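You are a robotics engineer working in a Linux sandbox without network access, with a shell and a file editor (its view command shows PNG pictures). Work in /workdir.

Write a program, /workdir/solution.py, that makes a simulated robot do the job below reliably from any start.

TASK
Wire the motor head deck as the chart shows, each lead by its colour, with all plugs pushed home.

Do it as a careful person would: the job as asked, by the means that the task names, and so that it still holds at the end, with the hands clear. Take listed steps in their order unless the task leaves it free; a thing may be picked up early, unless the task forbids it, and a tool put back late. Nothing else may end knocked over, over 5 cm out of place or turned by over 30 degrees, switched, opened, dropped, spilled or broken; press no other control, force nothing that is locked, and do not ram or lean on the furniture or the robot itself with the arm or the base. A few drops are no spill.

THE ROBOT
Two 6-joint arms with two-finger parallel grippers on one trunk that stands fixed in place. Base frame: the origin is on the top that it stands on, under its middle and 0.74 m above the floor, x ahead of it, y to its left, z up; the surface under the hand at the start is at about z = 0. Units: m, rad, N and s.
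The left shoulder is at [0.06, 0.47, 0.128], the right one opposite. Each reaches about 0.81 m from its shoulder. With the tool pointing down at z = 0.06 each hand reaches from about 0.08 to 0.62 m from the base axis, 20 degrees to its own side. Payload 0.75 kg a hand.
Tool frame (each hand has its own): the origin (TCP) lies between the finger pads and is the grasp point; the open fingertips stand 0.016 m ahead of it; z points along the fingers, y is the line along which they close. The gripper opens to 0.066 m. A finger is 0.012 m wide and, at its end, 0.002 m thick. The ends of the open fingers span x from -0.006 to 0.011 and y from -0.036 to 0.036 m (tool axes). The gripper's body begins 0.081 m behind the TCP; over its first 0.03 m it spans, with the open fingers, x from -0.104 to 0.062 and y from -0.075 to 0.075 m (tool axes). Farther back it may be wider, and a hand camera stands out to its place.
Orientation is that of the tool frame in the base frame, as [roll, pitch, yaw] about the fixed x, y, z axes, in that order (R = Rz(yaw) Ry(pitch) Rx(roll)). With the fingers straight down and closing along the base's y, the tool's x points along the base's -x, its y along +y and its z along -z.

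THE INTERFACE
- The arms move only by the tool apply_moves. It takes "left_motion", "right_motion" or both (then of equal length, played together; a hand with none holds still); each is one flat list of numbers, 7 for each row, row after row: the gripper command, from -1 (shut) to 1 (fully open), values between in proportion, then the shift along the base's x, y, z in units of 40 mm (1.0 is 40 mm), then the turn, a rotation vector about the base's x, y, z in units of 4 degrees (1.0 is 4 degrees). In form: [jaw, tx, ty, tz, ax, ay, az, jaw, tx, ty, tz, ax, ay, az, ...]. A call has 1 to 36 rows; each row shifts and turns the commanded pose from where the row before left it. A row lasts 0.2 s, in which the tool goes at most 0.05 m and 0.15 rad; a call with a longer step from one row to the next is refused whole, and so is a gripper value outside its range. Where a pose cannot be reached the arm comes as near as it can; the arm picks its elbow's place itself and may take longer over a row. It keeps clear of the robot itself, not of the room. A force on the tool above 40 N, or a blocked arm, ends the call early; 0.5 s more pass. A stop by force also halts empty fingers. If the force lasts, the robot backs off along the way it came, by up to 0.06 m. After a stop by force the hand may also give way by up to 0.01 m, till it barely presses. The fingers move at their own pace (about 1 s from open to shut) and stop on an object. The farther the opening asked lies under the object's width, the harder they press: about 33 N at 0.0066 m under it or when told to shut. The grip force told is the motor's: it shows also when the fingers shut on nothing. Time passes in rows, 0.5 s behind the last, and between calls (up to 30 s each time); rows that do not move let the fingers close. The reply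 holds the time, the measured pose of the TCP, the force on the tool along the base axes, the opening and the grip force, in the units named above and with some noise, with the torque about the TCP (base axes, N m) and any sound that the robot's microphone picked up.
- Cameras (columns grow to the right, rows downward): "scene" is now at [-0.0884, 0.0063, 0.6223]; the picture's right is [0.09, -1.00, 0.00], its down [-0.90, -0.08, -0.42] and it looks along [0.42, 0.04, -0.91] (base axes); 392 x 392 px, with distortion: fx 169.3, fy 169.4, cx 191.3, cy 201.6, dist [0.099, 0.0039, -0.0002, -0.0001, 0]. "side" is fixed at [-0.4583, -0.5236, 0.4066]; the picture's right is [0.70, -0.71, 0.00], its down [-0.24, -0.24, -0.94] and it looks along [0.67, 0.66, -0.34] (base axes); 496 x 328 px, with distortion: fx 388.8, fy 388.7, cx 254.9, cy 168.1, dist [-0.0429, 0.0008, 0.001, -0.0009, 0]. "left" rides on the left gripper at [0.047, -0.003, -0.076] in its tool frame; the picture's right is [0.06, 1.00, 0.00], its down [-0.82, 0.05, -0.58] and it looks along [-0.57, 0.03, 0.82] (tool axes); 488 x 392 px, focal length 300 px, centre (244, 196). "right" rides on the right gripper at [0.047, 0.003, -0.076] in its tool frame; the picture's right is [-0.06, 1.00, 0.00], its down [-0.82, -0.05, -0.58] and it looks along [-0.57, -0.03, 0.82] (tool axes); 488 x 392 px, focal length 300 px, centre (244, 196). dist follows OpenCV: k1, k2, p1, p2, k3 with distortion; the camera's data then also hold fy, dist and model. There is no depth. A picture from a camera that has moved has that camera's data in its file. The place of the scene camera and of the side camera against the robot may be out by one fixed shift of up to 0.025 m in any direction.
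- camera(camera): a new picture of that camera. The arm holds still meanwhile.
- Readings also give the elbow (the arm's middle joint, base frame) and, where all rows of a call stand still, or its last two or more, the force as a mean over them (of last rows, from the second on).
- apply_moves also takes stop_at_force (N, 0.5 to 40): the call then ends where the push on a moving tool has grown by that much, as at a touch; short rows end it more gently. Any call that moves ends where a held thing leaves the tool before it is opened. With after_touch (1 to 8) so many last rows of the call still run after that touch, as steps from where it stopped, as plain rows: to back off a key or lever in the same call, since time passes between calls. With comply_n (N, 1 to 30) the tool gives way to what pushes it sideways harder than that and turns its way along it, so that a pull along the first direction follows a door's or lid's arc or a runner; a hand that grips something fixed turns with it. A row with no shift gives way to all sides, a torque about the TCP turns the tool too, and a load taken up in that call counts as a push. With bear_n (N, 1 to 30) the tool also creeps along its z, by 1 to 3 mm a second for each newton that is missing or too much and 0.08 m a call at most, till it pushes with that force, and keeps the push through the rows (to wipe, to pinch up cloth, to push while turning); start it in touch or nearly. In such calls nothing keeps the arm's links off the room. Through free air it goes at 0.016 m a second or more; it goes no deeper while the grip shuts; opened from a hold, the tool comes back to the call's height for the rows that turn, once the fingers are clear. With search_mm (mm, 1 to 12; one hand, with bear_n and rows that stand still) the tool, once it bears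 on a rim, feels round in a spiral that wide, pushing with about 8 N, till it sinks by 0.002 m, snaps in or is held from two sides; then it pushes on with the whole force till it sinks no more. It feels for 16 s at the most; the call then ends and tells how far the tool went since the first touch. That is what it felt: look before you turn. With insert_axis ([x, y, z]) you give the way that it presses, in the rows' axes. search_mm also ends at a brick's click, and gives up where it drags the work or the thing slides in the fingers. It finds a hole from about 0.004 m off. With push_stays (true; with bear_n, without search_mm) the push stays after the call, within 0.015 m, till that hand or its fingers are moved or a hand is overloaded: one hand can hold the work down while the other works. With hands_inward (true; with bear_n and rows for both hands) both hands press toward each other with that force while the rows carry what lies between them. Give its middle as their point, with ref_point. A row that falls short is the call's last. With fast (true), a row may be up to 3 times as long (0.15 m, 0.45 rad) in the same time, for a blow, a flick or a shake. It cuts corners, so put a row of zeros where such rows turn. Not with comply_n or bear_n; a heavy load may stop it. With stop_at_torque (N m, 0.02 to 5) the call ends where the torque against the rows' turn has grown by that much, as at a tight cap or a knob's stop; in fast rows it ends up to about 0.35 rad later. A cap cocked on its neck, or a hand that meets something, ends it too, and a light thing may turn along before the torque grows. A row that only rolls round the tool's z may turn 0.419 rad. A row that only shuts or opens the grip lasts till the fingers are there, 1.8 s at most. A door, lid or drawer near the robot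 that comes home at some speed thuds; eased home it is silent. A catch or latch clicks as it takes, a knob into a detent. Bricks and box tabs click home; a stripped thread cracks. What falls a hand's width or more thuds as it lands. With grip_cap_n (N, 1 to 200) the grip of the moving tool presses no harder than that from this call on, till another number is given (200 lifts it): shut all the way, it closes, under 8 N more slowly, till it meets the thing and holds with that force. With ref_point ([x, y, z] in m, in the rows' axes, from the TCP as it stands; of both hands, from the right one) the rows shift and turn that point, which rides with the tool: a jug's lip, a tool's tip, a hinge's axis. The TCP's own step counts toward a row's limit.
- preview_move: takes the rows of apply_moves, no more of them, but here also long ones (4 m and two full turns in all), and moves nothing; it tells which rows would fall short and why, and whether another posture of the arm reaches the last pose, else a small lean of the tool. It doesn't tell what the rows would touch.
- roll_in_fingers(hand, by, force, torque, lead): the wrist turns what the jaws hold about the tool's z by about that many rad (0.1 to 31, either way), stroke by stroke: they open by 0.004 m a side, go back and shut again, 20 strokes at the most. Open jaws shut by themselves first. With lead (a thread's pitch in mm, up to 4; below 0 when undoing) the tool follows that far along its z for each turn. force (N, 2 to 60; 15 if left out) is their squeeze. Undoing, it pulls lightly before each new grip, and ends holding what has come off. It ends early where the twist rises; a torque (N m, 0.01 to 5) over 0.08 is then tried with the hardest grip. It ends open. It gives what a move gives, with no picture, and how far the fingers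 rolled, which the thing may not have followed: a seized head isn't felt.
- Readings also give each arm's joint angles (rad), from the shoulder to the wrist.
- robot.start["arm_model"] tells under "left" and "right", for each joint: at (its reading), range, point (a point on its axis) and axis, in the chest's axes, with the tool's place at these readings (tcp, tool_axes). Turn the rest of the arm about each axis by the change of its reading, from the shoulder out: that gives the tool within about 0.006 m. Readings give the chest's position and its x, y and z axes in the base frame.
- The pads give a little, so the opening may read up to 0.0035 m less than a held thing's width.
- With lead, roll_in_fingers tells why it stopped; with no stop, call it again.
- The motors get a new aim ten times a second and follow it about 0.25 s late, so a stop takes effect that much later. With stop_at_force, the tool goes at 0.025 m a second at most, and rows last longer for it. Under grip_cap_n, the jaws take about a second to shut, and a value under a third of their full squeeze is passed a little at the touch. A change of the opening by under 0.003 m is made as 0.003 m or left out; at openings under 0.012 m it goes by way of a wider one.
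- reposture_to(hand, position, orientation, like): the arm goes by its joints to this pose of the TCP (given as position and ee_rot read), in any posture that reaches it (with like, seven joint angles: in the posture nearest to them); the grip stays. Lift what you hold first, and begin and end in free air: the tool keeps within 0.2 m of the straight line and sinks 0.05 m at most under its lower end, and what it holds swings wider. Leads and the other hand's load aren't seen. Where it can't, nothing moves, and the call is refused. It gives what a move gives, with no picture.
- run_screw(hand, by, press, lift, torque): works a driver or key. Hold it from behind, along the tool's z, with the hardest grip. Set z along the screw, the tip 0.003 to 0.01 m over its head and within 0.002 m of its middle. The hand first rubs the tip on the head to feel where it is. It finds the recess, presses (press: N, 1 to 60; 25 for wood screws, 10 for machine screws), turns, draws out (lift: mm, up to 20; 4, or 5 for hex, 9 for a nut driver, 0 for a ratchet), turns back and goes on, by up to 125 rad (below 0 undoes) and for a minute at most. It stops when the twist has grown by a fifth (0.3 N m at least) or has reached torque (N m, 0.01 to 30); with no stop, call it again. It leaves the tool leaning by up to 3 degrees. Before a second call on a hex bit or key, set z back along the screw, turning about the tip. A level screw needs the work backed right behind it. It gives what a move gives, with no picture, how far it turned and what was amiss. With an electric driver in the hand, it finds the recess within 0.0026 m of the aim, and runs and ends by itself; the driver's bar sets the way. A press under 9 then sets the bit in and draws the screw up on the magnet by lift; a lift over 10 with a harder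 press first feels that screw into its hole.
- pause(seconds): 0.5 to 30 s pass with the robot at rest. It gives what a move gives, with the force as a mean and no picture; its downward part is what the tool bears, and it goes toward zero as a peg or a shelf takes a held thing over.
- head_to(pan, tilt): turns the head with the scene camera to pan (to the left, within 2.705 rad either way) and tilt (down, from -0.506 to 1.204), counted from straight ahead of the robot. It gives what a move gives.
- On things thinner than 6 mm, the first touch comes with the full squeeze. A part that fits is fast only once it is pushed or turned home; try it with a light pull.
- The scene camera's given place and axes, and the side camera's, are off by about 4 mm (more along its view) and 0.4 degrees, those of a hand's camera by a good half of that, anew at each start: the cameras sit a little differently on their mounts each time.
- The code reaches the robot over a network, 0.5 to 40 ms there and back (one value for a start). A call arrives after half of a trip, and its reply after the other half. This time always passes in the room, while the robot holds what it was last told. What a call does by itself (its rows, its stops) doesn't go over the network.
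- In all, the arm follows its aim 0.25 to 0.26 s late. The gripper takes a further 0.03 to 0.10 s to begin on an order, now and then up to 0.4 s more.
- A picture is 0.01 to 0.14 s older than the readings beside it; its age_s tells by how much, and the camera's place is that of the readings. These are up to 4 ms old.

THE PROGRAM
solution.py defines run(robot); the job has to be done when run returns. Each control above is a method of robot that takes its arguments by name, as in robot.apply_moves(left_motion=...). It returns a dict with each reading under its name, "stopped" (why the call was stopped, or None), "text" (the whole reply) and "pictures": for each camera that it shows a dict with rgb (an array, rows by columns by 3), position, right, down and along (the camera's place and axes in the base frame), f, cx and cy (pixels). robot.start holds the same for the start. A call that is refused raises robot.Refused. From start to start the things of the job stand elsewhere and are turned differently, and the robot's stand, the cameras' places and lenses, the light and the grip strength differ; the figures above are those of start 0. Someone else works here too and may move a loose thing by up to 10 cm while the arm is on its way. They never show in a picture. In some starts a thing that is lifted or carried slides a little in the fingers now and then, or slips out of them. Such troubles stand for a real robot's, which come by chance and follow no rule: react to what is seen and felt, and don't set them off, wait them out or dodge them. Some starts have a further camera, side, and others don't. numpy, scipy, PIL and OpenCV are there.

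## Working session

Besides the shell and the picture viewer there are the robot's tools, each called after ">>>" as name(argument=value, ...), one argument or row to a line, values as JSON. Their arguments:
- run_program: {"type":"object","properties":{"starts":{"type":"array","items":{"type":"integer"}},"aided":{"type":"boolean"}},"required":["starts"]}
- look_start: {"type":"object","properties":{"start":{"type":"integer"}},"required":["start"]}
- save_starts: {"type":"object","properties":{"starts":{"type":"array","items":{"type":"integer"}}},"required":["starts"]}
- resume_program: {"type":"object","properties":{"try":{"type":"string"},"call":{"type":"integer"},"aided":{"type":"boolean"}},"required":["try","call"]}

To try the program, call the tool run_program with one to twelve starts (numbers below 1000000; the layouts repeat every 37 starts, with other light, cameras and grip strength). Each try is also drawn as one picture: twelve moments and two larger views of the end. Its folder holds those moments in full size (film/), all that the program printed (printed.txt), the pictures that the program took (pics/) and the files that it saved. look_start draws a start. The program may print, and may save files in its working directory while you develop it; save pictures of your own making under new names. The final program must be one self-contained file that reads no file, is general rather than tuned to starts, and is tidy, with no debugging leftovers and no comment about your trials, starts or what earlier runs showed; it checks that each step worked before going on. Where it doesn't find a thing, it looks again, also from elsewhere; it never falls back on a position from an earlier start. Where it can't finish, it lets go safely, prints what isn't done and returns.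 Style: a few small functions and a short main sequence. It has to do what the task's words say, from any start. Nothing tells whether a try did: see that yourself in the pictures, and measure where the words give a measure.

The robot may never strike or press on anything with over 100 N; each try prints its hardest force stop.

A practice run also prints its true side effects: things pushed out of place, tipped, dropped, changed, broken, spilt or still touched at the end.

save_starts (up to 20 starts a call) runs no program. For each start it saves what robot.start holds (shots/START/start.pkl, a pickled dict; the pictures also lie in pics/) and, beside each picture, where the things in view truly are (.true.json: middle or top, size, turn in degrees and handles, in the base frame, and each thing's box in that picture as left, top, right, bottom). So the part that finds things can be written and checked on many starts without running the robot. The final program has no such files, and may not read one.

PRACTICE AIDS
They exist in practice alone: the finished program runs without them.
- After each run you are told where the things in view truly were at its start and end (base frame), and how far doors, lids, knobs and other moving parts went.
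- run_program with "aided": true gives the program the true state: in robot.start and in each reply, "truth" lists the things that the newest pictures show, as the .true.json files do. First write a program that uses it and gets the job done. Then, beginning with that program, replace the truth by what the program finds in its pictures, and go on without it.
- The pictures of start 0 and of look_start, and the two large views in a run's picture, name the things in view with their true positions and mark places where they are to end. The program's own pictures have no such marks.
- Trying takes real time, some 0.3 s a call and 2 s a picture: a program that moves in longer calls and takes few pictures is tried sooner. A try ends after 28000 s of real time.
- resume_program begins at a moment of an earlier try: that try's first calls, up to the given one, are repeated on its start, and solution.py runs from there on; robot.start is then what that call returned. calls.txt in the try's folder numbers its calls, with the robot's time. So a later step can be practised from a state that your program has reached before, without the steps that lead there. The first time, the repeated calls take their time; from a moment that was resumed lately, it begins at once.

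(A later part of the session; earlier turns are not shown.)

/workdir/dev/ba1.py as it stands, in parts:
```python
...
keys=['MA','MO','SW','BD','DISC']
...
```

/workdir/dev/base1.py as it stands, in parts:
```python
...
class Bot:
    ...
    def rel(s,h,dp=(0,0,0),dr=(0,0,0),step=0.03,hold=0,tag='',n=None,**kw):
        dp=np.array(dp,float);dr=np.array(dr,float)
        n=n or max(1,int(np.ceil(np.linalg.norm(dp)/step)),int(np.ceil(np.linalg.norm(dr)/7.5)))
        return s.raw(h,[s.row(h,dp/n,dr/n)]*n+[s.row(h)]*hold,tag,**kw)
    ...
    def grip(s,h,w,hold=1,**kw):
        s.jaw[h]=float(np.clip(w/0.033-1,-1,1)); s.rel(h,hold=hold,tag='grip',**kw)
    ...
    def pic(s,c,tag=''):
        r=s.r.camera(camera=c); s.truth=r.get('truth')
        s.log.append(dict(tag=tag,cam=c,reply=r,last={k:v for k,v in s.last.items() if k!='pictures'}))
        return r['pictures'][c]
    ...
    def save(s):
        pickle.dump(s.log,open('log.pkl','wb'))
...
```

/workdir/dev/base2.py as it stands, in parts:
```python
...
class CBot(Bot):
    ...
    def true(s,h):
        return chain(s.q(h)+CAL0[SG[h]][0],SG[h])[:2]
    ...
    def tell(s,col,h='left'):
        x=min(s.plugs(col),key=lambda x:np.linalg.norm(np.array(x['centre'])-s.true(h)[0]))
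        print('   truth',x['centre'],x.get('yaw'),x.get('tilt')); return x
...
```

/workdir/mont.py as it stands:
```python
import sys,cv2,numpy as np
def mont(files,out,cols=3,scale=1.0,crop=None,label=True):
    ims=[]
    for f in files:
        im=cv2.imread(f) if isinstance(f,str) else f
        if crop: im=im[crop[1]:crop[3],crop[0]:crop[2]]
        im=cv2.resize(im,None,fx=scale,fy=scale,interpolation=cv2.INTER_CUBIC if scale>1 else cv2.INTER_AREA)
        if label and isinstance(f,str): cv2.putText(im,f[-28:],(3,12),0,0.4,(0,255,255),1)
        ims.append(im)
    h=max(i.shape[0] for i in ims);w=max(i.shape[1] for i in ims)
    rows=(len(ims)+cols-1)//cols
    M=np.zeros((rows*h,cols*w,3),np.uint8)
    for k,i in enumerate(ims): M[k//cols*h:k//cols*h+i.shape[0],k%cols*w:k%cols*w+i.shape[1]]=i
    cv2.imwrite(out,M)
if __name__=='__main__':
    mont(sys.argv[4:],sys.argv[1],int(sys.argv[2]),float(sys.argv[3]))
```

>>> resume_program(
  try="011_start0",
  call=47,
  aided=true,
)

```text
start 0: the program ran to its end; ended at 58 s after 25 calls; force stops 0; side effects: wd blue a is still touched; picture: runs/013_start0/film.png
truly, at the start (base frame, m): brown lead middle [0.376, 0.249, 0.002]; brown bullet plug middle [0.283, 0.264, 0.006], turned -101.0 degrees; brown bullet plug middle [0.297, 0.227, 0.006], turned -101.0 degrees; black lead middle [0.302, -0.116, 0.009]; black bullet plug middle [0.207, -0.13, 0.006], turned -76.0 degrees; black bullet plug middle [0.234, -0.158, 0.006], turned -76.0 degrees; blue lead middle [0.183, 0.203, 0.01]; blue bullet plug middle [0.082, 0.234, 0.006], turned -105.0 degrees; blue bullet plug middle [0.093, 0.196, 0.006], turned -105.0 degrees; green lead middle [0.286, 0.391, 0.002]; green bullet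 plug middle [0.204, 0.445, 0.006], turned -114.0 degrees; green bullet plug middle [0.208, 0.406, 0.006], turned -114.0 degrees; red lead middle [0.19, -0.198, 0.002]; red bullet plug middle [0.089, -0.157, 0.006], turned -103.0 degrees; red bullet plug middle [0.1, -0.195, 0.006], turned -103.0 degrees; white lead middle [0.148, -0.273, 0.002]
truly, at the end (base frame, m): brown lead middle [0.376, 0.249, 0.002]; brown bullet plug middle [0.283, 0.264, 0.006], turned -101.0 degrees; black lead middle [0.302, -0.116, 0.009]; black bullet plug middle [0.207, -0.13, 0.006], turned -76.0 degrees; black bullet plug middle [0.234, -0.158, 0.006], turned -76.0 degrees; blue lead middle [0.217, 0.161, 0.047]; blue bullet plug middle [0.198, 0.12, 0.059], turned -179.0 degrees; blue bullet plug middle [0.11, 0.19, 0.007], turned -1.0 degrees; green lead middle [0.286, 0.391, 0.002]; green bullet plug middle [0.204, 0.445, 0.006], turned -114.0 degrees; green bullet plug middle [0.208, 0.406, 0.006], turned -114.0 degrees; red lead middle [0.19, -0.198, 0.002]; red bullet plug middle [0.089, -0.157, 0.006], turned -103.0 degrees; red bullet plug middle [0.1, -0.195, 0.006], turned -103.0 degrees; white lead middle [0.148, -0.273, 0.002]; white bullet plug middle [0.039, -0.28, 0.006], turned -79.0 degrees
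28  1.2012  0.0162] [-0.3, 0.03, -0.04]
   truth [0.198, 0.121, 0.055] -179.0 2
t=45.6 f -18 l [199.4 125.9  73.9] F [0.2, -3.7, 20.3] w 0.0097  
   dq [ -0.6094  37.2437  36.3349 -11.2689  13.4552   2.441 ] tau [-0.2629  7.7761  7.8943 -1.013   1.6789  0.0168] [-0.18, 0.03, -0.04]
   truth [0.198, 0.121, 0.054] -179.0 2
t=47.0 f -24 l [199.3 127.3  70.5] F [3.2, -7.9, 20.7] w 0.0097  {'heard': 'snap'}
   dq [  1.6032  42.6356  46.2644 -17.207   17.2656   3.8355] tau [ 0.5178  8.1274  9.7481 -1.1121  2.7569 -0.011 ] [-0.3, -0.08, 0.06]
   truth [0.198, 0.122, 0.051] -178.0 2
t=48.4 f -28 l [199.4 127.9  69.8] F [4.0, -11.4, 25.4] w 0.0097  
   dq [  0.7484  50.3385  54.1663 -10.042   20.9433  -8.3525] tau [ 0.102   9.8921 12.2364 -1.4499  3.2949  0.007 ] [-0.25, 0.0, -0.01]
   truth [0.198, 0.123, 0.05] -178.0 2
t=49.8 f -10 l [199.5 128.   69.7] F [2.3, -6.2, 3.9] w 0.0097  
   dq [ 2.8914 11.9232 17.2127 -3.715   4.8185 -1.9287] tau [ 0.1824  2.0518  3.919  -0.4489  1.3971 -0.0293] [-0.06, -0.06, 0.07]
   truth [0.198, 0.123, 0.05] -178.0 2
t=51.1 f 0 l [199.5 127.9  69.7] F [2.6, -7.0, -9.4] w 0.0097  
   dq [ 0.3842 -8.8337 -2.8626 12.462  -1.1536 -7.5708] tau [-0.1864 -2.7295 -0.0166 -0.0934  0.5422 -0.0463] [-0.01, 0.09, 0.0]
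   truth [0.198, 0.123, 0.05] -178.0 2
t=52.5 f 5 l [199.5 127.9  69.7] F [1.6, -4.8, -17.5] w 0.0097  
   dq [  1.0414 -19.5538 -12.9479  13.9123  -6.0184  -4.9636] tau [ 0.1895 -5.3616 -3.2685  0.372  -0.126  -0.0702] [0.03, -0.03, 0.1]
   truth [0.198, 0.123, 0.05] -178.0 2
t=53.9 f 10 l [199.6 127.9  69.8] F [0.3, -3.4, -20.6] w 0.0097  
   dq [ -0.0453 -30.1805 -21.4576  26.0634 -11.5683 -14.4608] tau [-0.2731 -7.0141 -4.907   0.5386 -0.6535  0.0123] [0.04, 0.01, -0.02]
   truth [0.198, 0.123, 0.05] -179.0 2
t=55.2 f 15 l [199.7 127.8  70. ] F [-0.8, 3.7, -18.5] w 0.0097  
   dq [  0.4772 -40.3717 -31.7446  27.2782 -15.3508 -13.6378] tau [ 0.2788 -7.1035 -7.099   0.912  -1.5239 -0.0313] [0.23, -0.02, 0.05]
   truth [0.198, 0.122, 0.051] -179.0 2
t=56.6 f 20 l [200.  126.9  71.1] F [-2.1, 4.0, -19.4] w 0.0097  
   dq [  1.5347 -51.2926 -37.2682  29.9471 -24.424  -11.21  ] tau [-0.1873 -7.6302 -8.1064  0.9497 -2.0041 -0.006 ] [0.2, 0.03, -0.01]
   truth [0.198, 0.122, 0.052] -179.0 1
t=58.0 f 25 l [199.7 125.5  76. ] F [-4.8, 8.7, -17.1] w 0.0101  
   dq [ -0.1339 -49.6929 -47.4185  27.1793 -26.9535 -11.831 ] tau [ -0.1869  -8.773  -10.0917   1.1153  -2.7029  -0.0811] [0.29, 0.11, 0.03]
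   truth [0.198, 0.12, 0.058] -179.0 5
```

```bash
cd /workdir; cat > dev/e8.py <<'E'
def run(robot):
    b=CBot(robot); h='left'
    b.rel(h,[0.002,-0.002,0.0],n=1,hold=1)
    b.pic(h); b.tell('blue')
    b.rel(h,hold=1,bear_n=30,search_mm=4,insert_axis=[0,0,-1],tag='search')
    b.pic(h); b.tell('blue'); b.pic('right')
    b.grip(h,0.02,hold=2)
    b.pic(h); b.tell('blue'); b.pic('right')
    b.save()
E
cat dev/base1.py dev/kin0.py dev/base2.py dev/e8.py > solution.py; python3 - <<'E'
import json,glob,pickle,numpy as np
for s in range(24):
    S=pickle.load(open(f'/workdir/shots/{s}/start.pkl','rb'))
    t=json.load(open(glob.glob(f'/workdir/shots/{s}/pics/*scene.true.json')[0]))
    t=t['things'] if isinstance(t,dict) else t
    print(s,S['chest position'],S['head pan, tilt'],S['left_position'],S['right_position'],sorted({x['centre'][2] for x in t if 'plug' in x['name']}),len(t), sorted({x['name'] for x in t if 'plug' not in x['name'] and 'lead' not in x['name']}))
E
```

```text
0 [0.0001, -0.0003, 0.1279] [0.087, 1.134] [0.3455, 0.0719, 0.2343] [0.3175, -0.1543, 0.2357] [0.006] 16 []
1 [-0.0, -0.0002, 0.1281] [0.112, 1.0] [0.2982, 0.1909, 0.2768] [0.3474, -0.0553, 0.2338] [0.006] 16 []
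2 [0.0002, 0.0, 0.128] [-0.021, 0.937] [0.2806, 0.0658, 0.2739] [0.308, -0.1721, 0.2354] [0.006] 16 []
3 [0.0002, 0.0001, 0.128] [-0.143, 1.201] [0.3959, 0.4691, 0.2613] [0.3105, -0.3316, 0.2683] [0.006] 16 []
4 [-0.0001, 0.0002, 0.1278] [-0.176, 1.134] [0.3, 0.4688, 0.3164] [0.3154, -0.4771, 0.3222] [0.006] 16 []
5 [-0.0, 0.0, 0.1281] [0.042, 1.049] [0.3448, 0.0744, 0.2338] [0.2878, -0.206, 0.3154] [0.006] 16 []
6 [0.0, 0.0001, 0.128] [0.023, 0.948] [0.3233, 0.1423, 0.2352] [0.3135, -0.1621, 0.2358] [0.006] 16 []
7 [-0.0001, 0.0001, 0.1281] [0.126, 1.119] [0.2835, 0.0567, 0.2756] [0.317, -0.1539, 0.2356] [0.006] 16 []
8 [-0.0001, 0.0, 0.1278] [0.091, 1.112] [0.3471, 0.0628, 0.234] [0.3088, -0.1705, 0.2358] [0.006] 16 []
9 [-0.0002, -0.0, 0.1283] [-0.012, 1.145] [0.3484, 0.057, 0.2342] [0.2821, -0.2139, 0.3049] [0.006] 16 []
10 [-0.0001, -0.0001, 0.128] [-0.12, 1.19] [0.3946, 0.4687, 0.2021] [0.2838, -0.3078, 0.3401] [0.006] 16 []
11 [-0.0, 0.0001, 0.1277] [0.162, 1.075] [0.3188, 0.1528, 0.2353] [0.3457, -0.0643, 0.2338] [0.006] 16 []
12 [0.0, 0.0001, 0.128] [-0.061, 1.134] [0.3965, 0.4681, 0.2743] [0.3518, -0.4585, 0.281] [0.006] 16 []
13 [0.0, -0.0, 0.1281] [-0.166, 1.025] [0.2881, 0.0101, 0.2339] [0.3322, -0.4253, 0.2724] [0.006] 16 []
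14 [0.0001, -0.0, 0.1279] [0.108, 1.201] [0.3113, 0.168, 0.2365] [0.3236, -0.1382, 0.2354] [0.006] 16 []
15 [-0.0001, 0.0, 0.128] [-0.08, 1.082] [0.3948, 0.4691, 0.2022] [0.2545, -0.333, 0.3504] [0.006] 16 []
16 [-0.0001, 0.0001, 0.1278] [0.086, 1.1] [0.354, 0.2227, 0.236] [0.3466, -0.0611, 0.234] [0.006] 16 []
17 [0.0001, -0.0, 0.1279] [0.019, 1.059] [0.3375, 0.1064, 0.256] [0.2732, -0.0912, 0.2811] [0.006] 16 []
18 [0.0001, -0.0, 0.1281] [-0.091, 0.955] [0.288, 0.0111, 0.2338] [0.3475, -0.3686, 0.2748] [0.006] 16 []
19 [-0.0001, -0.0001, 0.1279] [-0.059, 1.054] [0.2837, 0.051, 0.2594] [0.2862, -0.2087, 0.2823] [0.006] 16 []
20 [-0.0001, -0.0001, 0.1279] [0.093, 1.122] [0.3354, 0.1088, 0.2349] [0.3141, -0.1614, 0.2696] [0.006] 16 []
21 [-0.0001, -0.0001, 0.1281] [-0.026, 1.023] [0.3479, 0.0579, 0.2344] [0.3588, -0.363, 0.2368] [0.006] 16 []
22 [0.0001, -0.0, 0.1281] [0.061, 1.117] [0.3314, 0.1226, 0.2713] [0.3433, -0.2379, 0.2363] [0.006] 16 []
23 [-0.0, 0.0001, 0.1279] [0.021, 0.916] [0.3457, 0.0708, 0.2342] [0.3218, -0.2676, 0.2947] [0.006] 16 []
```

>>> resume_program(
  try="011_start0",
  call=46,
  aided=true,
)

```text
start 0: the program ran to its end; ended at 43 s after 8 calls; force stops 0; side effects: none; picture: runs/014_start0/film.png
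truly, at the start (base frame, m): brown lead middle [0.376, 0.249, 0.002]; brown bullet plug middle [0.283, 0.264, 0.006], turned -101.0 degrees; brown bullet plug middle [0.297, 0.227, 0.006], turned -101.0 degrees; black lead middle [0.302, -0.116, 0.009]; black bullet plug middle [0.207, -0.13, 0.006], turned -76.0 degrees; black bullet plug middle [0.234, -0.158, 0.006], turned -76.0 degrees; blue lead middle [0.183, 0.203, 0.01]; blue bullet plug middle [0.082, 0.234, 0.006], turned -105.0 degrees; blue bullet plug middle [0.093, 0.196, 0.006], turned -105.0 degrees; green lead middle [0.286, 0.391, 0.002]; green bullet plug middle [0.204, 0.445, 0.006], turned -114.0 degrees; green bullet plug middle [0.208, 0.406, 0.006], turned -114.0 degrees; red lead middle [0.19, -0.198, 0.002]; red bullet plug middle [0.089, -0.157, 0.006], turned -103.0 degrees; red bullet plug middle [0.1, -0.195, 0.006], turned -103.0 degrees; white lead middle [0.148, -0.273, 0.002]
truly, at the end (base frame, m): brown lead middle [0.376, 0.249, 0.002]; brown bullet plug middle [0.283, 0.264, 0.006], turned -101.0 degrees; brown bullet plug middle [0.297, 0.227, 0.006], turned -101.0 degrees; black lead middle [0.302, -0.116, 0.009]; black bullet plug middle [0.207, -0.13, 0.006], turned -76.0 degrees; black bullet plug middle [0.234, -0.158, 0.006], turned -76.0 degrees; blue lead middle [0.218, 0.162, 0.046]; blue bullet plug middle [0.198, 0.121, 0.057], turned 180.0 degrees; blue bullet plug middle [0.11, 0.19, 0.007], turned -1.0 degrees; green lead middle [0.286, 0.391, 0.002]; green bullet plug middle [0.204, 0.445, 0.006], turned -114.0 degrees; green bullet plug middle [0.208, 0.406, 0.006], turned -114.0 degrees; red lead middle [0.19, -0.198, 0.002]; red bullet plug middle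 [0.089, -0.157, 0.006], turned -103.0 degrees; red bullet plug middle [0.1, -0.195, 0.006], turned -103.0 degrees; white lead middle [0.148, -0.273, 0.002]
t=36.9  l [198.8 125.6  85.7] F [-0.6, 1.1, -0.9] w 0.0097  
   truth [0.196, 0.121, 0.065] 179.0 1
t=41.2 search l [200.1 123.9  76.6] F [-2.2, 1.0, -0.8] w 0.0097 stopped in row 2 (left hand): it sank and bears again, or is held from two sides; the comm {'the left tool went since the first touch': [0.0008, 0.0009, -0.0086]}
   truth [0.198, 0.12, 0.057] -180.0 5
t=42.6 grip l [200.1 123.9  76.6] F [-0.1, 1.1, 0.2] w 0.0198  
   truth [0.198, 0.121, 0.057] 180.0 1
```

```bash
cd /workdir; ls shots/*/pics/*side.png; python3 mont.py tmp/a.png 3 1.3 $(ls shots/*/pics/*side.png | head -9)
```

```text
shots/0/pics/000_side.png
shots/1/pics/000_side.png
shots/10/pics/000_side.png
shots/11/pics/000_side.png
shots/12/pics/000_side.png
shots/13/pics/000_side.png
shots/14/pics/000_side.png
shots/15/pics/000_side.png
shots/16/pics/000_side.png
shots/17/pics/000_side.png
shots/18/pics/000_side.png
shots/19/pics/000_side.png
shots/2/pics/000_side.png
shots/20/pics/000_side.png
shots/21/pics/000_side.png
shots/22/pics/000_side.png
shots/23/pics/000_side.png
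shots/3/pics/000_side.png
shots/4/pics/000_side.png
shots/5/pics/000_side.png
shots/6/pics/000_side.png
shots/7/pics/000_side.png
shots/8/pics/000_side.png
shots/9/pics/000_side.png
```

View /workdir/tmp/a.png

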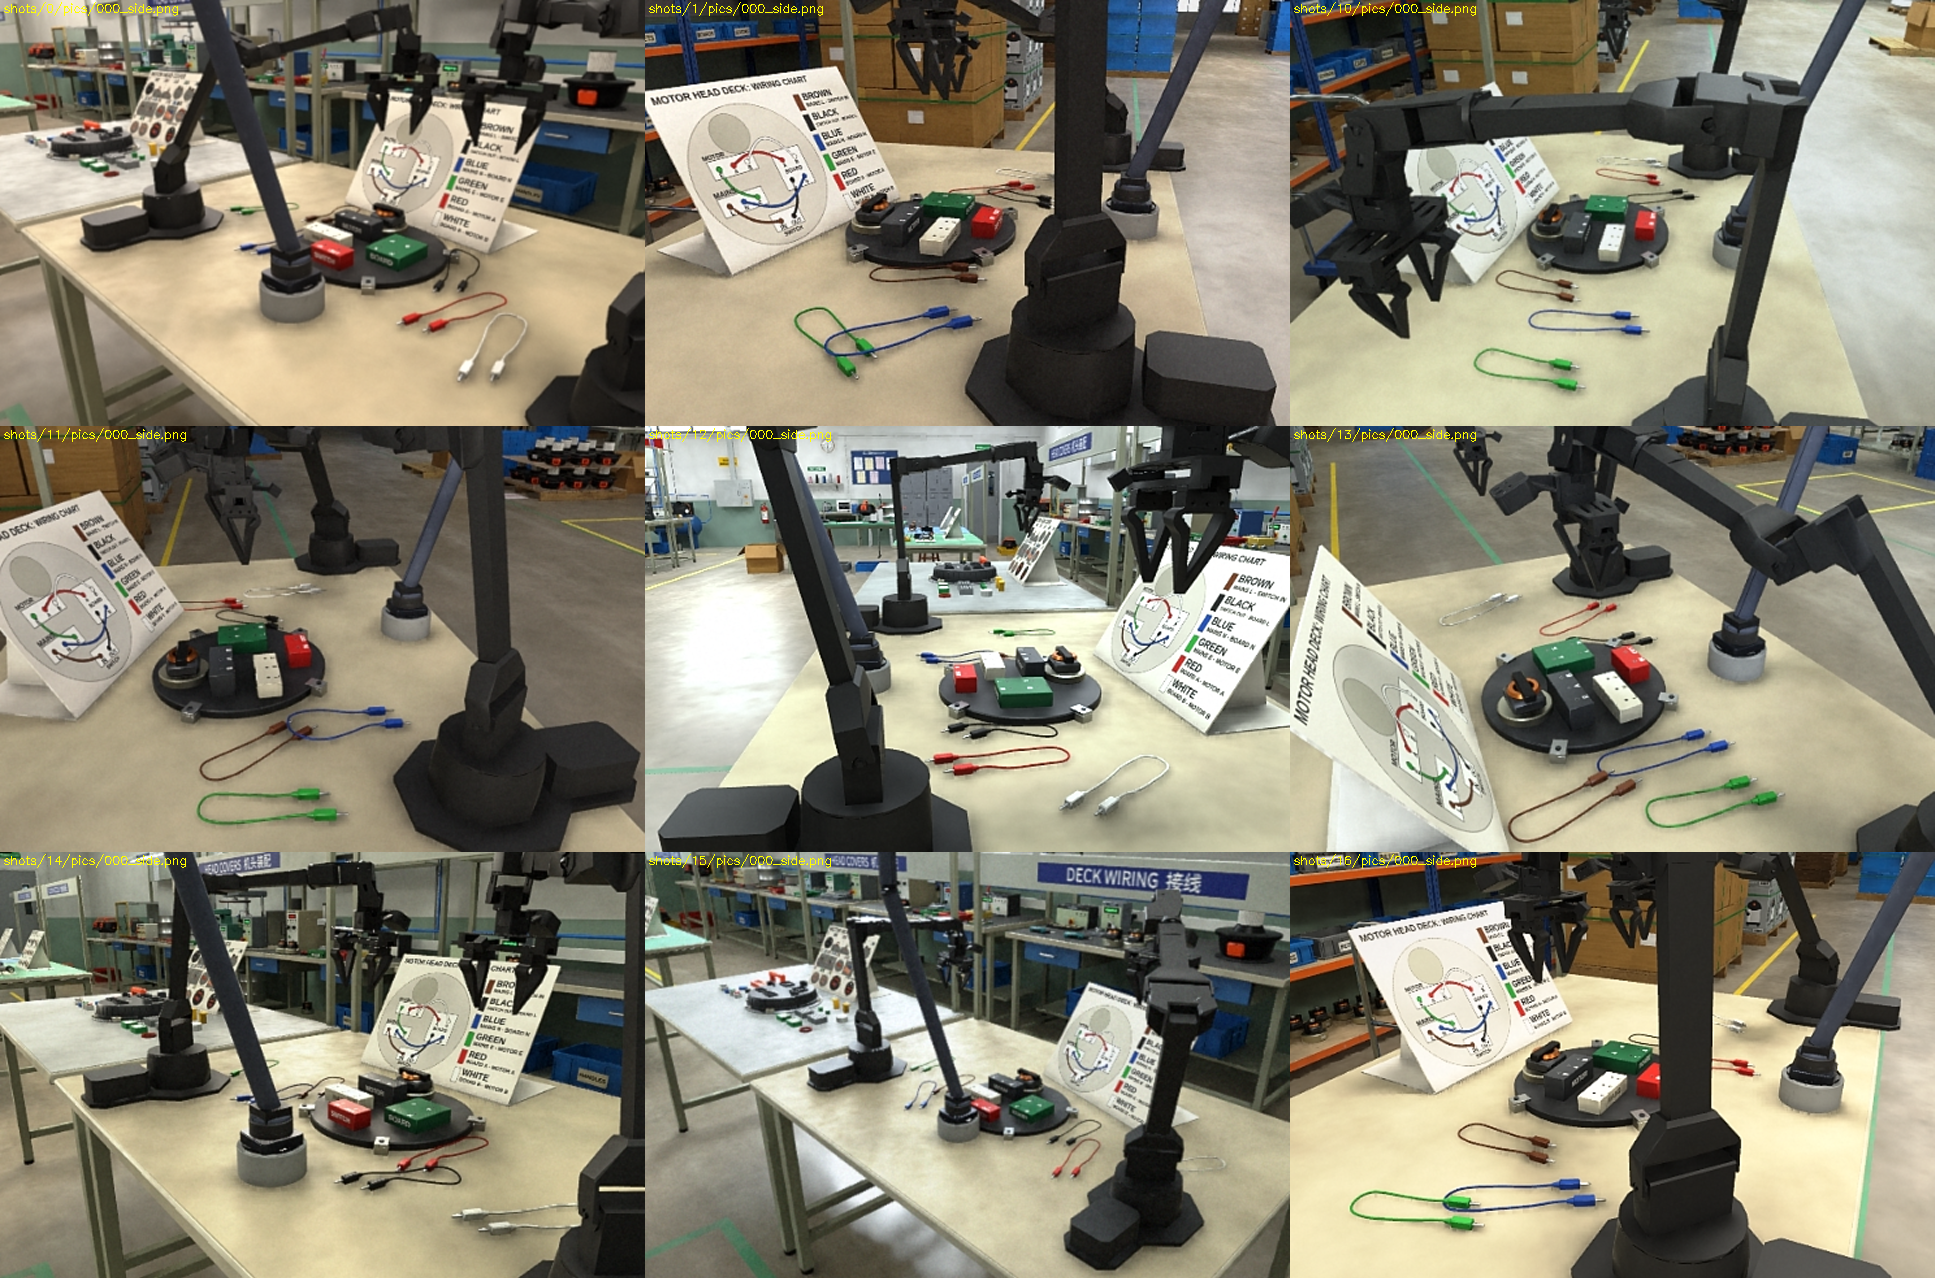

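```bash
cd /workdir; cat dev/e2.py dev/e3.py dev/fit1.py dev/ba1.py; python3 -c "
import pickle
v=pickle.load(open('tmp/views1.pkl','rb')); print(type(v)); print(v[0] if not isinstance(v,dict) else v.keys())" | head -30
```

```text
def run(robot):
    b=Bot(robot)
    b.go(left=([0.25,0.3,0.25],toolR(180,0)),right=([0.25,-0.3,0.25],toolR(180,0)))
    C=np.array([0.225,0.03,0.05])
    look=unit([-0.52,0,0.855]); camt=np.array([0.047,0,-0.076])
    for h,sg in(('left',1),('right',-1)):
        for yaw,lean,dist,dx,dy in [(180,35,.27,0,0),(180,20,.24,0.02,0),(180,0,.25,0.04,0),(180-45*sg,0,.24,0.02,0.02*sg),(180-90*sg,0,.24,0,0.04*sg),(180-90*sg,-20,.24,0,0.04*sg),(180-90*sg,20,.24,0,0.02*sg),(180-90*sg,35,.2,0,0),(180-135*sg,20,.22,0,0),(180-90*sg,10,.22,0,0),(180,20,.2,0,0),(180+45*sg,10,.22,0,-0.02*sg),(180+90*sg,0,.22,0,-0.04*sg),(180+90*sg,20,.22,0,-0.02*sg),(180,35,.22,0,0)]:
            R=toolR(yaw,lean)
            p=C+[dx,dy,0]-R@look*dist-R@camt
            b.go(hold=2,**{h:(p,R)})
            b.pic(h)
        b.go(**{h:([0.25,0.3*sg,0.25],toolR(180,0))})
    b.save()
def run(robot):
    b=Bot(robot); h='left'
    b.go('right',[0.25,-0.2,0.22],toolR(180,0))
    b.go(h,[0.2,0.2,0.2],toolR(180,0))
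    b.go(h,[0.2,0.1,0.15],toolR(180,0))
    b.rel(h,hold=4,tag='hold')
    for d in ([0,0.001,0],[0,-0.001,0],[0.001,0,0],[0,0,-0.001],[0,0,0.001]):
        for i in range(4): b.rel(h,np.array(d)*3,tag=str(d))
    rows=[]
    for k in range(12):
        a=0.012*(1-k/12)*(-1)**k
        rows.append(np.array([a,a,a]))
    rows=np.diff(np.array([[0,0,0]]+rows+[[0,0,0]]),axis=0)
    b.raw(h,[b.row(h,r) for r in rows],'dither')
    R=toolR(165,30); c=np.array([0.082,0.234,0])
    b.jaw[h]=-0.1
    b.go(h,c+[0,0,0.05]-R[:,2]*[.01,.01,0],R,it=2)
    b.pic(h)
    b.go(h,c+[0,0,0.03]-R[:,2]*[.01,.01,0],R,it=2)
    b.pic(h)
    for i in range(12):
        b.rel(h,[0,0,-0.003],tag='down',hold=2)
        if b.last['left_ft_force'][2]>10: break
    b.pic(h)
    b.rel(h,[0,0,0.006],tag='up',hold=2)
    b.grip(h,0,hold=5)
    b.pic(h); b.tell('blue')
    b.rel(h,[0,0,0.06]); b.pic(h); b.tell('blue'); b.pic('side')
    b.go(h,[0.2,0.2,0.14],toolR(165,0)); b.pic(h); b.tell('blue'); b.pic('side')
    b.go(h,[0.208,0.124,0.14],toolR(90,-55)); b.pic(h); b.tell('blue'); b.pic('side')
    b.go('right',[0.2,-0.0,0.17],toolR(270,-30)); b.pic('right')
    b.go('right',[0.12,0.03,0.17],toolR(225,-30)); b.pic('right')
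    b.save()
import sys; sys.path[:0]=['.','dev']
from deck0 import *
from kin0 import *
from scipy.optimize import least_squares
g,V=pickle.load(open('tmp/views1.pkl','rb'))
D=[]
for l,R,t in V:
    h=l['cam']; sg=1 if h=='left' else -1; L=l['last']; q=np.array(L[h+'_joint angles'])[[0,1,3,4,5,6]]
    p0=np.array(L[h+'_position']);R0=Rot.from_euler('xyz',L[h+'_ee_rot']).as_matrix()
    p,Rt,pts,axs=chain(q,sg); Rc,tc=camRT(l['reply']['pictures'][h])
    if len(D)%9==0: print(h,(p-p0)*1e3,Rot.from_matrix(Rt@R0.T).as_rotvec(degrees=True),R0.T@(tc-p0),Rot.from_matrix(R0.T@Rc).as_rotvec())
    ms=[(0.8,(pts[1]+pts[2])/2,1),(0.7,(pts[2]+pts[4])/2,2),(0.2,pts[4],3),(0.75,pts[5]+Rt@[-.015,0,0],5)]
    tau=np.array([sum(m*9.81*np.dot(np.cross(c-pts[j],[0,0,-1]),axs[j]) for m,c,k in ms if k>=j) for j in range(6)])
    J=np.r_[axs.T,np.cross(axs,tc-pts).T]
    D.append(dict(sg=sg,R=R,t=t,Rc=Rc,tc=tc,J=J,tau=tau,q=q,R0=R0,F=L[h+'_ft_force'],T=L[h+'_torque']))
def res(x,mode,show=False):
    Rd=rz(x[2]); out=[]
    for d in D:
        o=5+(24 if d['sg']<0 else 0); a=x[o:o+24]
        dq=a[:6]+(a[6:12]*d['tau'] if mode>0 else 0)+(a[18:24]*np.tanh(d['tau']/0.03) if mode>1 else 0)
        e=d['J']@dq+np.r_[d['Rc']@a[12:15],d['Rc']@a[15:18]]
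        m=np.r_[Rot.from_matrix(Rd@d['R']@d['Rc'].T).as_rotvec(),Rd@d['t']*x[4]+[x[0],x[1],x[3]]-d['tc']]
        out+=list((m-e)/([.005]*3+[.001]*3))
        if show: print(d['sg'],np.degrees(m[:3]).round(1),(m[3:]*1e3).round(1),'res',np.degrees((m-e)[:3]).round(1),((m-e)[3:]*1e3).round(1),d['tau'].round(2)[1:])
    for o in(5,29): out+=list(x[o:o+24]/([.03]*6+[.03]*6+[.004]*3+[.002]*3+[.02]*6))
    return np.array(out+[x[3]/.003])
for mode in(0,1,2):
    r=least_squares(res,np.r_[.24,.05,-.05,0,1,np.zeros(48)],args=(mode,),loss='soft_l1')
    e=r.fun[:6*len(D)].reshape(-1,6); print('mode',mode,np.degrees(e[:,:3].std(0)*.005),e[:,3:].std(0),r.x[:5])
    for o in(5,29): a=r.x[o:o+24]; print(' off',np.degrees(a[:6]).round(2),'sag',np.degrees(a[6:12]).round(2),'cam',np.degrees(a[12:15]).round(2),(a[15:18]*1e3).round(1),'bl',np.degrees(a[18:]).round(2))
res(r.x,2,True)
import sys,time,copy; sys.path[:0]=['.','dev']
from deck0 import *
import deck0
from mont import mont
from scipy.optimize import least_squares
from scipy.sparse import lil_matrix
V=pickle.load(open('tmp/views0.pkl','rb'))
pre=[prep(l['reply']['pictures'][l['cam']]['rgb']) for l,R,t in V]
keys=['MA','MO','SW','BD','DISC']
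G['DISC']=[20,20,140,12]
def getG(x):
    g=dict(G);i=0
    for k in keys: n=len(G[k]); g[k]=list(x[i:i+n]); i+=n
    return g
x0=np.concatenate([G[k] for k in keys]).astype(float); xg=x0.copy(); ng=len(xg)
poses=[(R,t) for l,R,t in V]
for sig in (6,6,5,4,4,3,3,2,2,2,1.5,1.5,1,1,1,1):
    g=getG(xg); M=model(g)
    dP=[(model(getG(xg+np.eye(ng)[j]*.01))[0]-M[0])/.01 for j in range(ng)]
    N=ng+6*len(V); H=np.zeros((N,N)); b=np.zeros(N); tot=0; es=[]
    for i,((R,t),(C,Cs,mask)) in enumerate(zip(poses,pre)):
        idx,tg,n,w=match(Cs,mask,M,R,t,g,sig); P=M[0][idx]
        f=lambda P,R,t:((proj(P,R,t)-tg)*n).sum(1)
        e=f(P,R,t); J=np.zeros((len(e),N))
        for j in range(ng): J[:,j]=(f(P+dP[j][idx]*.01,R,t)-e)/.01
        for j in range(6):
            d=np.zeros(6);d[j]=1e-5; J[:,ng+6*i+j]=(f(P,Rot.from_rotvec(d[:3]).as_matrix()@R,t+d[3:])-e)/1e-5
        ww=w/(1+(e/sig*1.5)**2)/sig**2*2*np.where(M[2][idx]==4,3,1)
        H+=J.T@(J*ww[:,None]); b+=J.T@(e*ww); tot+=(w/(1+2*e**2)).sum(); es+=list(e[w>.5])
    D=np.r_[np.ones(ng)/3**2,np.tile(1/np.array([.07]*3+[.02]*3)**2,len(V))]
    d=-np.linalg.solve(H+np.diag(D),b); xg+=d[:ng]
    poses=[(Rot.from_rotvec(d[ng+6*i:ng+6*i+3]).as_matrix()@R,t+d[ng+6*i+3:ng+6*i+6]) for i,(R,t) in enumerate(poses)]
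    print(sig,round(tot),np.median(np.abs(es)).round(2))
g=getG(xg); c=np.array(g['DISC']); sh=np.array([c[0],c[1],c[3]-12])
for k in keys[:4]: g[k]=list(np.array(g[k])-sh[[0,0,1,1,2]]); print(k,np.round(g[k],1),'c',np.round([(g[k][0]+g[k][1])/2,(g[k][2]+g[k][3])/2,g[k][1]-g[k][0],g[k][3]-g[k][2]],1))
g['DISC']=[0,0,c[2],12]; print(c)
poses=[(R,t-sh/1e3) for R,t in poses]
pickle.dump((g,[(l,R,t) for (l,_,_),(R,t) in zip(V,poses)]),open('tmp/views1.pkl','wb'))
mont([draw(V[i][0]['reply']['pictures'][V[i][0]['cam']]['rgb'],*poses[i],g,2) for i in (0,3,7,12)],'tmp/a.png',2,1)
<class 'tuple'>
{'MA': [np.float64(-60.439020110764076), np.float64(-22.898881629708786), np.float64(22.895864344378683), np.float64(121.69289969441652), np.float64(38.108415408049495)], 'MO': [np.float64(11.18238287210876), np.float64(49.18238287237719), np.float64(6.421250084062148), np.float64(106.42125008589679), np.float64(52.13528946329755)], 'SW': [np.float64(-120.31968805702495), np.float64(-82.85460696394603), np.float64(-35.11713611629941), np.float64(36.297331747081685), np.float64(42.278261813293454)], 'BD': [np.float64(-51.8599319624317), np.float64(35.15888473403142), np.float64(-109.00313490703758), np.float64(-33.8179939343136), np.float64(38.2421627487561)], 'DISC': [0, 0, np.float64(148.33339898819435), 12], 'SOCK': [0, 0], 'LET': [14, 7.5]}
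```

```bash
cd /workdir; python3 mont.py tmp/a.png 5 0.78 $(ls runs/004_start0/pics/*_left.png runs/004_start0/pics/*_right.png | head -20)
```

```text
(no output)
```

View /workdir/tmp/a.png

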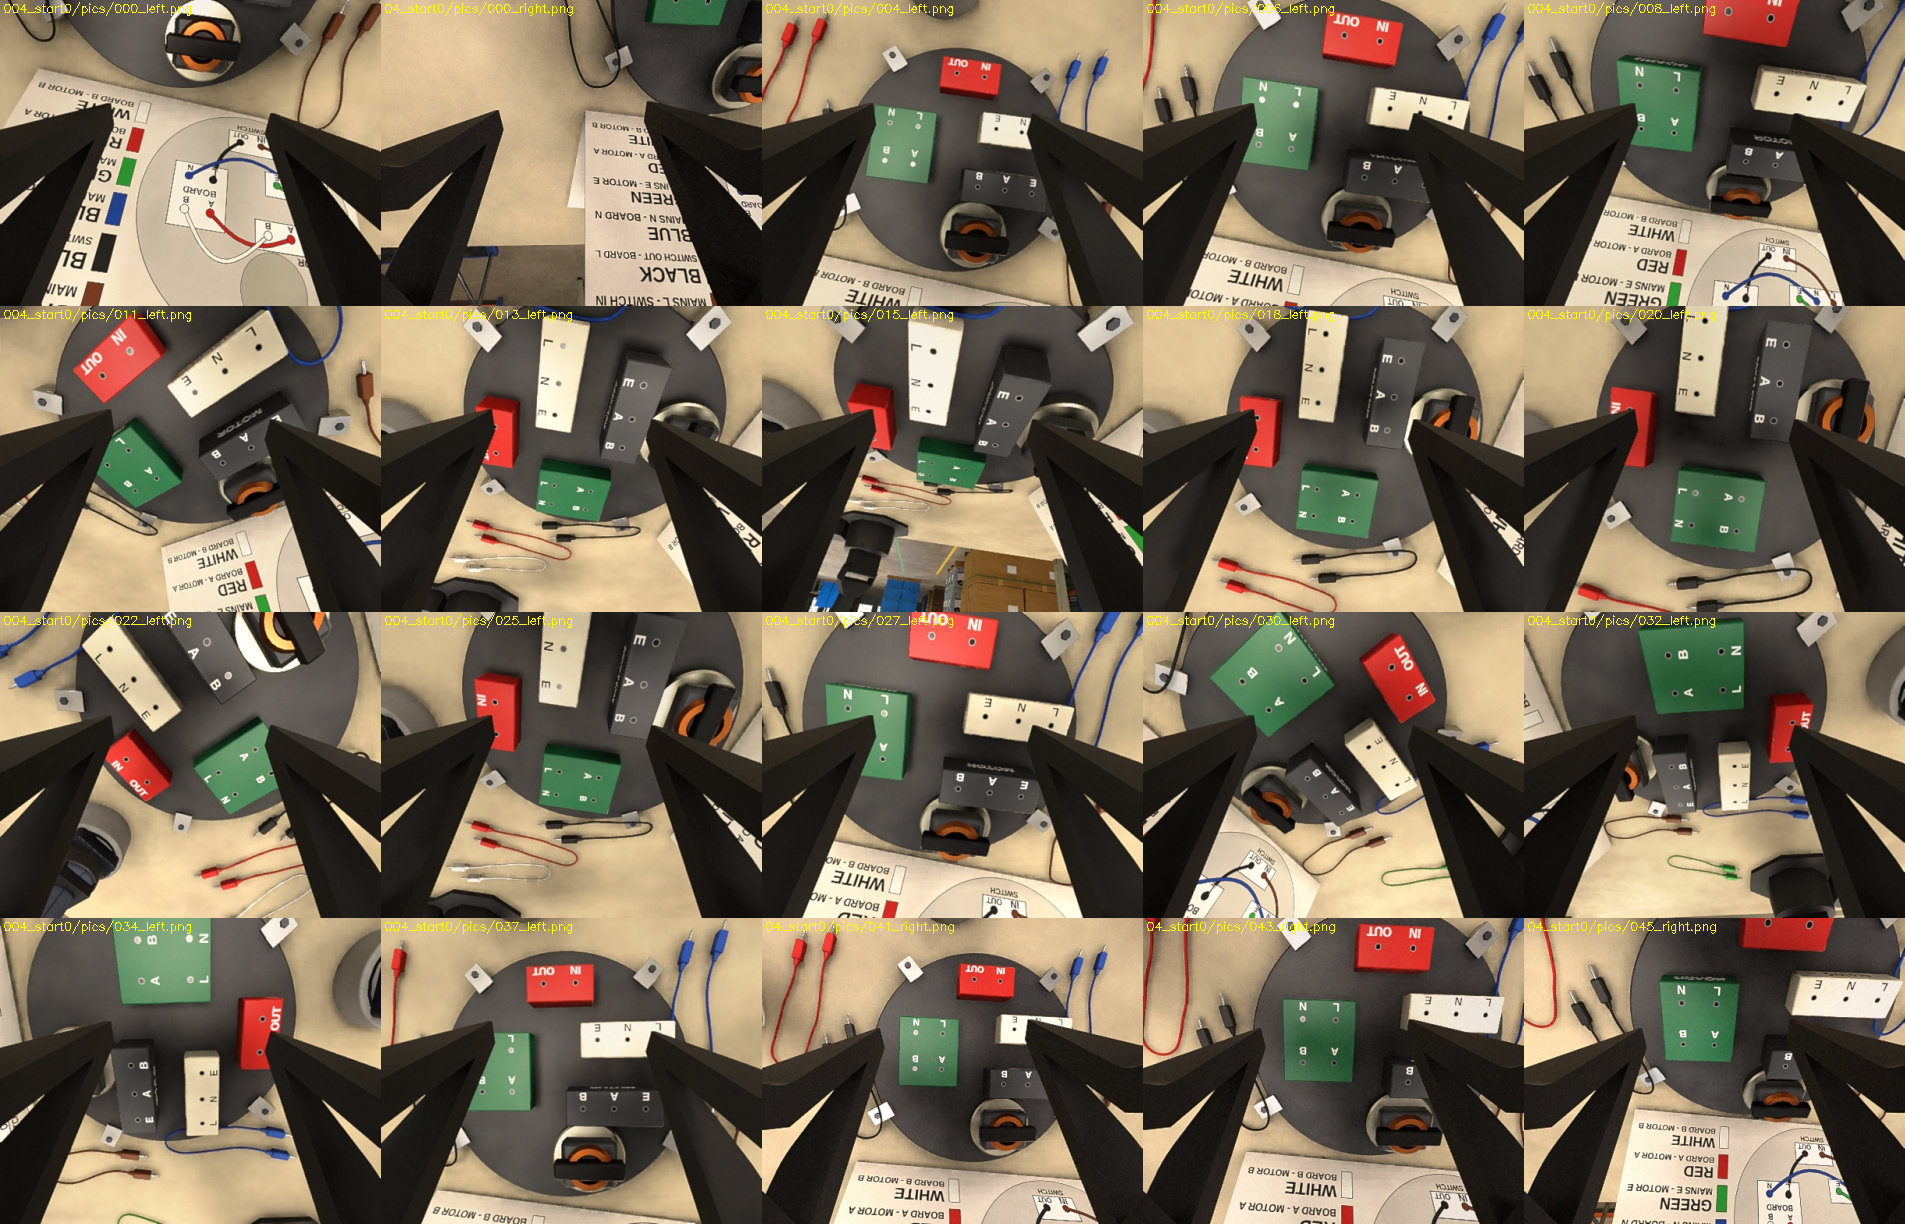

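```bash
cd /workdir; df -h . | tail -1; mkdir -p src; python3 - <<'E'
import pickle
S=pickle.load(open('shots/3/start.pkl','rb'))
for k,v in S['pictures'].items(): print(k,{a:b for a,b in v.items() if a!='rgb'})
print([k for k in S])
E
cat > src/a_kin.py <<'E'
"""Wires the motor head deck as its chart shows."""
import itertools

import cv2
import numpy as np
from scipy.optimize import least_squares
from scipy.spatial.transform import Rotation

X, Y, Z = np.eye(3)
MM = 0.001
DEG = np.pi / 180


# ---------------------------------------------------------------- frames and kinematics

def turn(vector):
    return cv2.Rodrigues(np.array(vector, float))[0]


def turn_of(matrix):
    return Rotation.from_matrix(matrix).as_rotvec()


def frame(axes=np.eye(3), origin=(0, 0, 0)):
    pose = np.eye(4)
    pose[:3, :3], pose[:3, 3] = axes, origin
    return pose


def carry(pose, points):
    return np.asarray(points) @ pose[:3, :3].T + pose[:3, 3]


def shifted(pose, by):
    return frame(pose[:3, :3], pose[:3, 3] + by)


def level(angle):
    return np.array([np.cos(angle), np.sin(angle), 0])


def hand_pose(heading, lean, place, point=(0, 0, 0)):
    """Fingers down and tipped by lean toward the camera's side, which faces heading; the tool's point is at place."""
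    axes = turn(heading * Z) @ np.diag([1, -1, -1]) @ turn(lean * Y)
    return frame(axes, place - axes @ point)


SHOULDER = np.array([0.06, 0.47, 0.128])
LINKS = np.array([[0, 0, 0], [0.05955, 0, 0.3], [0.2, 0, 0], [0.1, 0, 0], [0.1047, 0, 0], [0.095, 0, 0]])
FLANGE = turn(np.pi / 2 * Y)
LOWEST = np.array([-3.05, -1.81, 0.04, -3.05, -1.83, -3.05])
HIGHEST = np.array([3.05, 1.22, 3.10, 3.05, 2.19, 3.05])


def chain(q, side):
    """The tool's pose and its Jacobian at the joint angles q."""
    axes, place, screws = np.eye(3), SHOULDER * [1, side, 1], []
    for axis, angle, link in zip((-side * Z, Y, Y, -side * X, Y, -side * X), q - [0, 0, np.pi / 2, 0, 0, 0], LINKS):
        screws.append((axes @ axis, place))
        axes = axes @ turn(axis * angle)
        place = place + axes @ link
    spin, pivot = np.transpose(screws, (1, 0, 2))
    return frame(axes @ FLANGE, place), np.c_[np.cross(spin, place - pivot), spin].T


def joints_for(pose, side):
    """Joint angles for a pose of the tool, with the forearm the right way up."""
    wrist = carry(pose, -LINKS[4:, 0].sum() * Z) - SHOULDER * [1, side, 1]
    upper, fore, span = np.linalg.norm(LINKS[1]), LINKS[2:4, 0].sum(), np.linalg.norm(wrist)
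    swing, rise = np.arctan2(wrist[1], wrist[0]), np.arcsin(wrist[2] / span)
    shoulder = np.arctan2(LINKS[1, 2], LINKS[1, 0]) - rise - np.arccos(min(1, (upper**2 + span**2 - fore**2) / (2 * upper * span)))
    pitch = np.arccos(min(1, (fore**2 + span**2 - upper**2) / (2 * fore * span))) - rise
    m = (turn(swing * Z) @ turn(pitch * Y)).T @ pose[:3, :3] @ FLANGE.T
    s = 1 if m[2, 0] < 0 else -1
    return np.array([-side * swing, shoulder, pitch - shoulder + np.pi / 2, -side * np.arctan2(s * m[1, 0], -s * m[2, 0]),
                     s * np.arccos(np.clip(m[0, 0], -1, 1)), -side * np.arctan2(s * m[0, 1], s * m[0, 2])])
E
python3 - <<'E'
import sys; sys.path[:0]=['/workdir/src','/workdir/dev']
import a_kin as A, kin0 as K, numpy as np, time
np.set_printoptions(precision=3,suppress=True)
rng=np.random.default_rng(0)
for i in range(4):
    q=np.array([1,0.2,1.5,0,.5,0])+rng.uniform(-1,1,6)*[.5,.3,.4,1,1,3]; sg=(-1)**i
    T,J=A.chain(q,sg); p,R=K.chain(q,sg)[:2]
    print(abs(T[:3,3]-p).max(),abs(T[:3,:3]-R).max(),q,A.joints_for(T,sg))
t=time.time()
for i in range(1000): A.chain(q,1)
print(time.time()-t)
for name,T in (('pick',A.hand_pose(np.pi,.5,np.array([.1,.23,.02]))),('piv90',A.hand_pose(np.pi/2,-1.05,np.array([.2,.25,.04]))),('piv135',A.hand_pose(2.36,-1.05,np.array([.2,.25,.04]))),('piv45',A.hand_pose(.78,-1.05,np.array([.2,.25,.04]))),('ins',A.hand_pose(np.pi/2,-.5,np.array([.2,.12,.08]))),('rim',A.hand_pose(-np.pi/2,-.26,np.array([.24,.22,.03])))):
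    print(name,np.degrees(A.joints_for(T,1)))
E
```

```text
/dev/vda        252G  1.7G   80G   3% /
scene {'position': array([-0.0952, -0.0093,  0.6177]), 'right': array([-0.1433, -0.9897,  0.    ]), 'down': array([-0.9224,  0.1336, -0.3624]), 'along': array([ 0.3586, -0.0519, -0.932 ]), 'f': 157.1, 'cx': 191.3, 'cy': 201.6, 'fy': 157.2, 'dist': array([ 0.099 ,  0.0039, -0.0002, -0.0001,  0.    ]), 'model': 'radial', 'age_s': 0.017}
right {'position': array([ 0.2649, -0.328 ,  0.3445]), 'right': array([ 0.0565,  0.9984, -0.0086]), 'down': array([ 0.8257, -0.0419,  0.5626]), 'along': array([ 0.5613, -0.0389, -0.8267]), 'f': 300.4, 'cx': 244.0, 'cy': 196.0, 'age_s': 0.047}
left {'position': array([0.35  , 0.4667, 0.3374]), 'right': array([-0.0556,  0.9985,  0.0038]), 'down': array([0.8282, 0.044 , 0.5587]), 'along': array([ 0.5577,  0.0342, -0.8293]), 'f': 300.4, 'cx': 244.0, 'cy': 196.0, 'age_s': 0.044}
side {'position': array([-0.8091,  0.7275,  0.6515]), 'right': array([-0.5465, -0.8375,  0.    ]), 'down': array([-0.3057,  0.1995, -0.931 ]), 'along': array([ 0.7797, -0.5088, -0.365 ]), 'f': 426.7, 'cx': 254.9, 'cy': 168.1, 'fy': 426.6, 'dist': array([-0.0429,  0.0008,  0.001 , -0.0009,  0.    ]), 'model': 'radial', 'age_s': 0.079}
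['stopped', 'text', 't', 'left_position', 'left_ee_rot', 'left_ft_force', 'left_torque', 'left_gripper_width', 'left_grip_force', 'left_joint angles', 'left_elbow', 'right_position', 'right_ee_rot', 'right_ft_force', 'right_torque', 'right_gripper_width', 'right_grip_force', 'right_joint angles', 'right_elbow', 'chest position', 'chest axes', 'head pan, tilt', 'pictures', 'arm_model']
1.1102230246251565e-16 5.551115123125783e-16 [ 1.137  0.062  1.133 -0.967  1.127  2.477] [ 1.137  0.062  1.133 -0.967  1.127  2.477]
2.7755575615628914e-17 1.1102230246251565e-16 [ 1.107  0.338  1.535  0.87   1.132 -2.984] [ 1.107  0.338  1.535  0.87   1.132 -2.984]
0.0 1.1102230246251565e-16 [ 1.357 -0.08   1.684 -0.649  1.226  0.249] [ 1.357 -0.08   1.684 -0.649  1.226  0.249]
0.0 2.220446049250313e-16 [ 0.8    0.154  1.123 -0.751  0.841  0.883] [ 0.8    0.154  1.123 -0.751  0.841  0.883]
0.10322785377502441
pick [ 60.508   4.038 135.37   29.084  59.147  41.278]
piv90 [ 18.475   0.7   162.961 -81.442 -56.303  18.705]
piv135 [ 80.13   -4.946 172.239  40.832 -50.133  -9.544]
piv45 [  20.459   15.151  135.951   54.589   74.962 -152.995]
ins [ 61.162  -2.463 128.155  26.308  31.45  -48.659]
rim [ 59.149  11.248 117.466  -8.406  64.392 153.659]
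```

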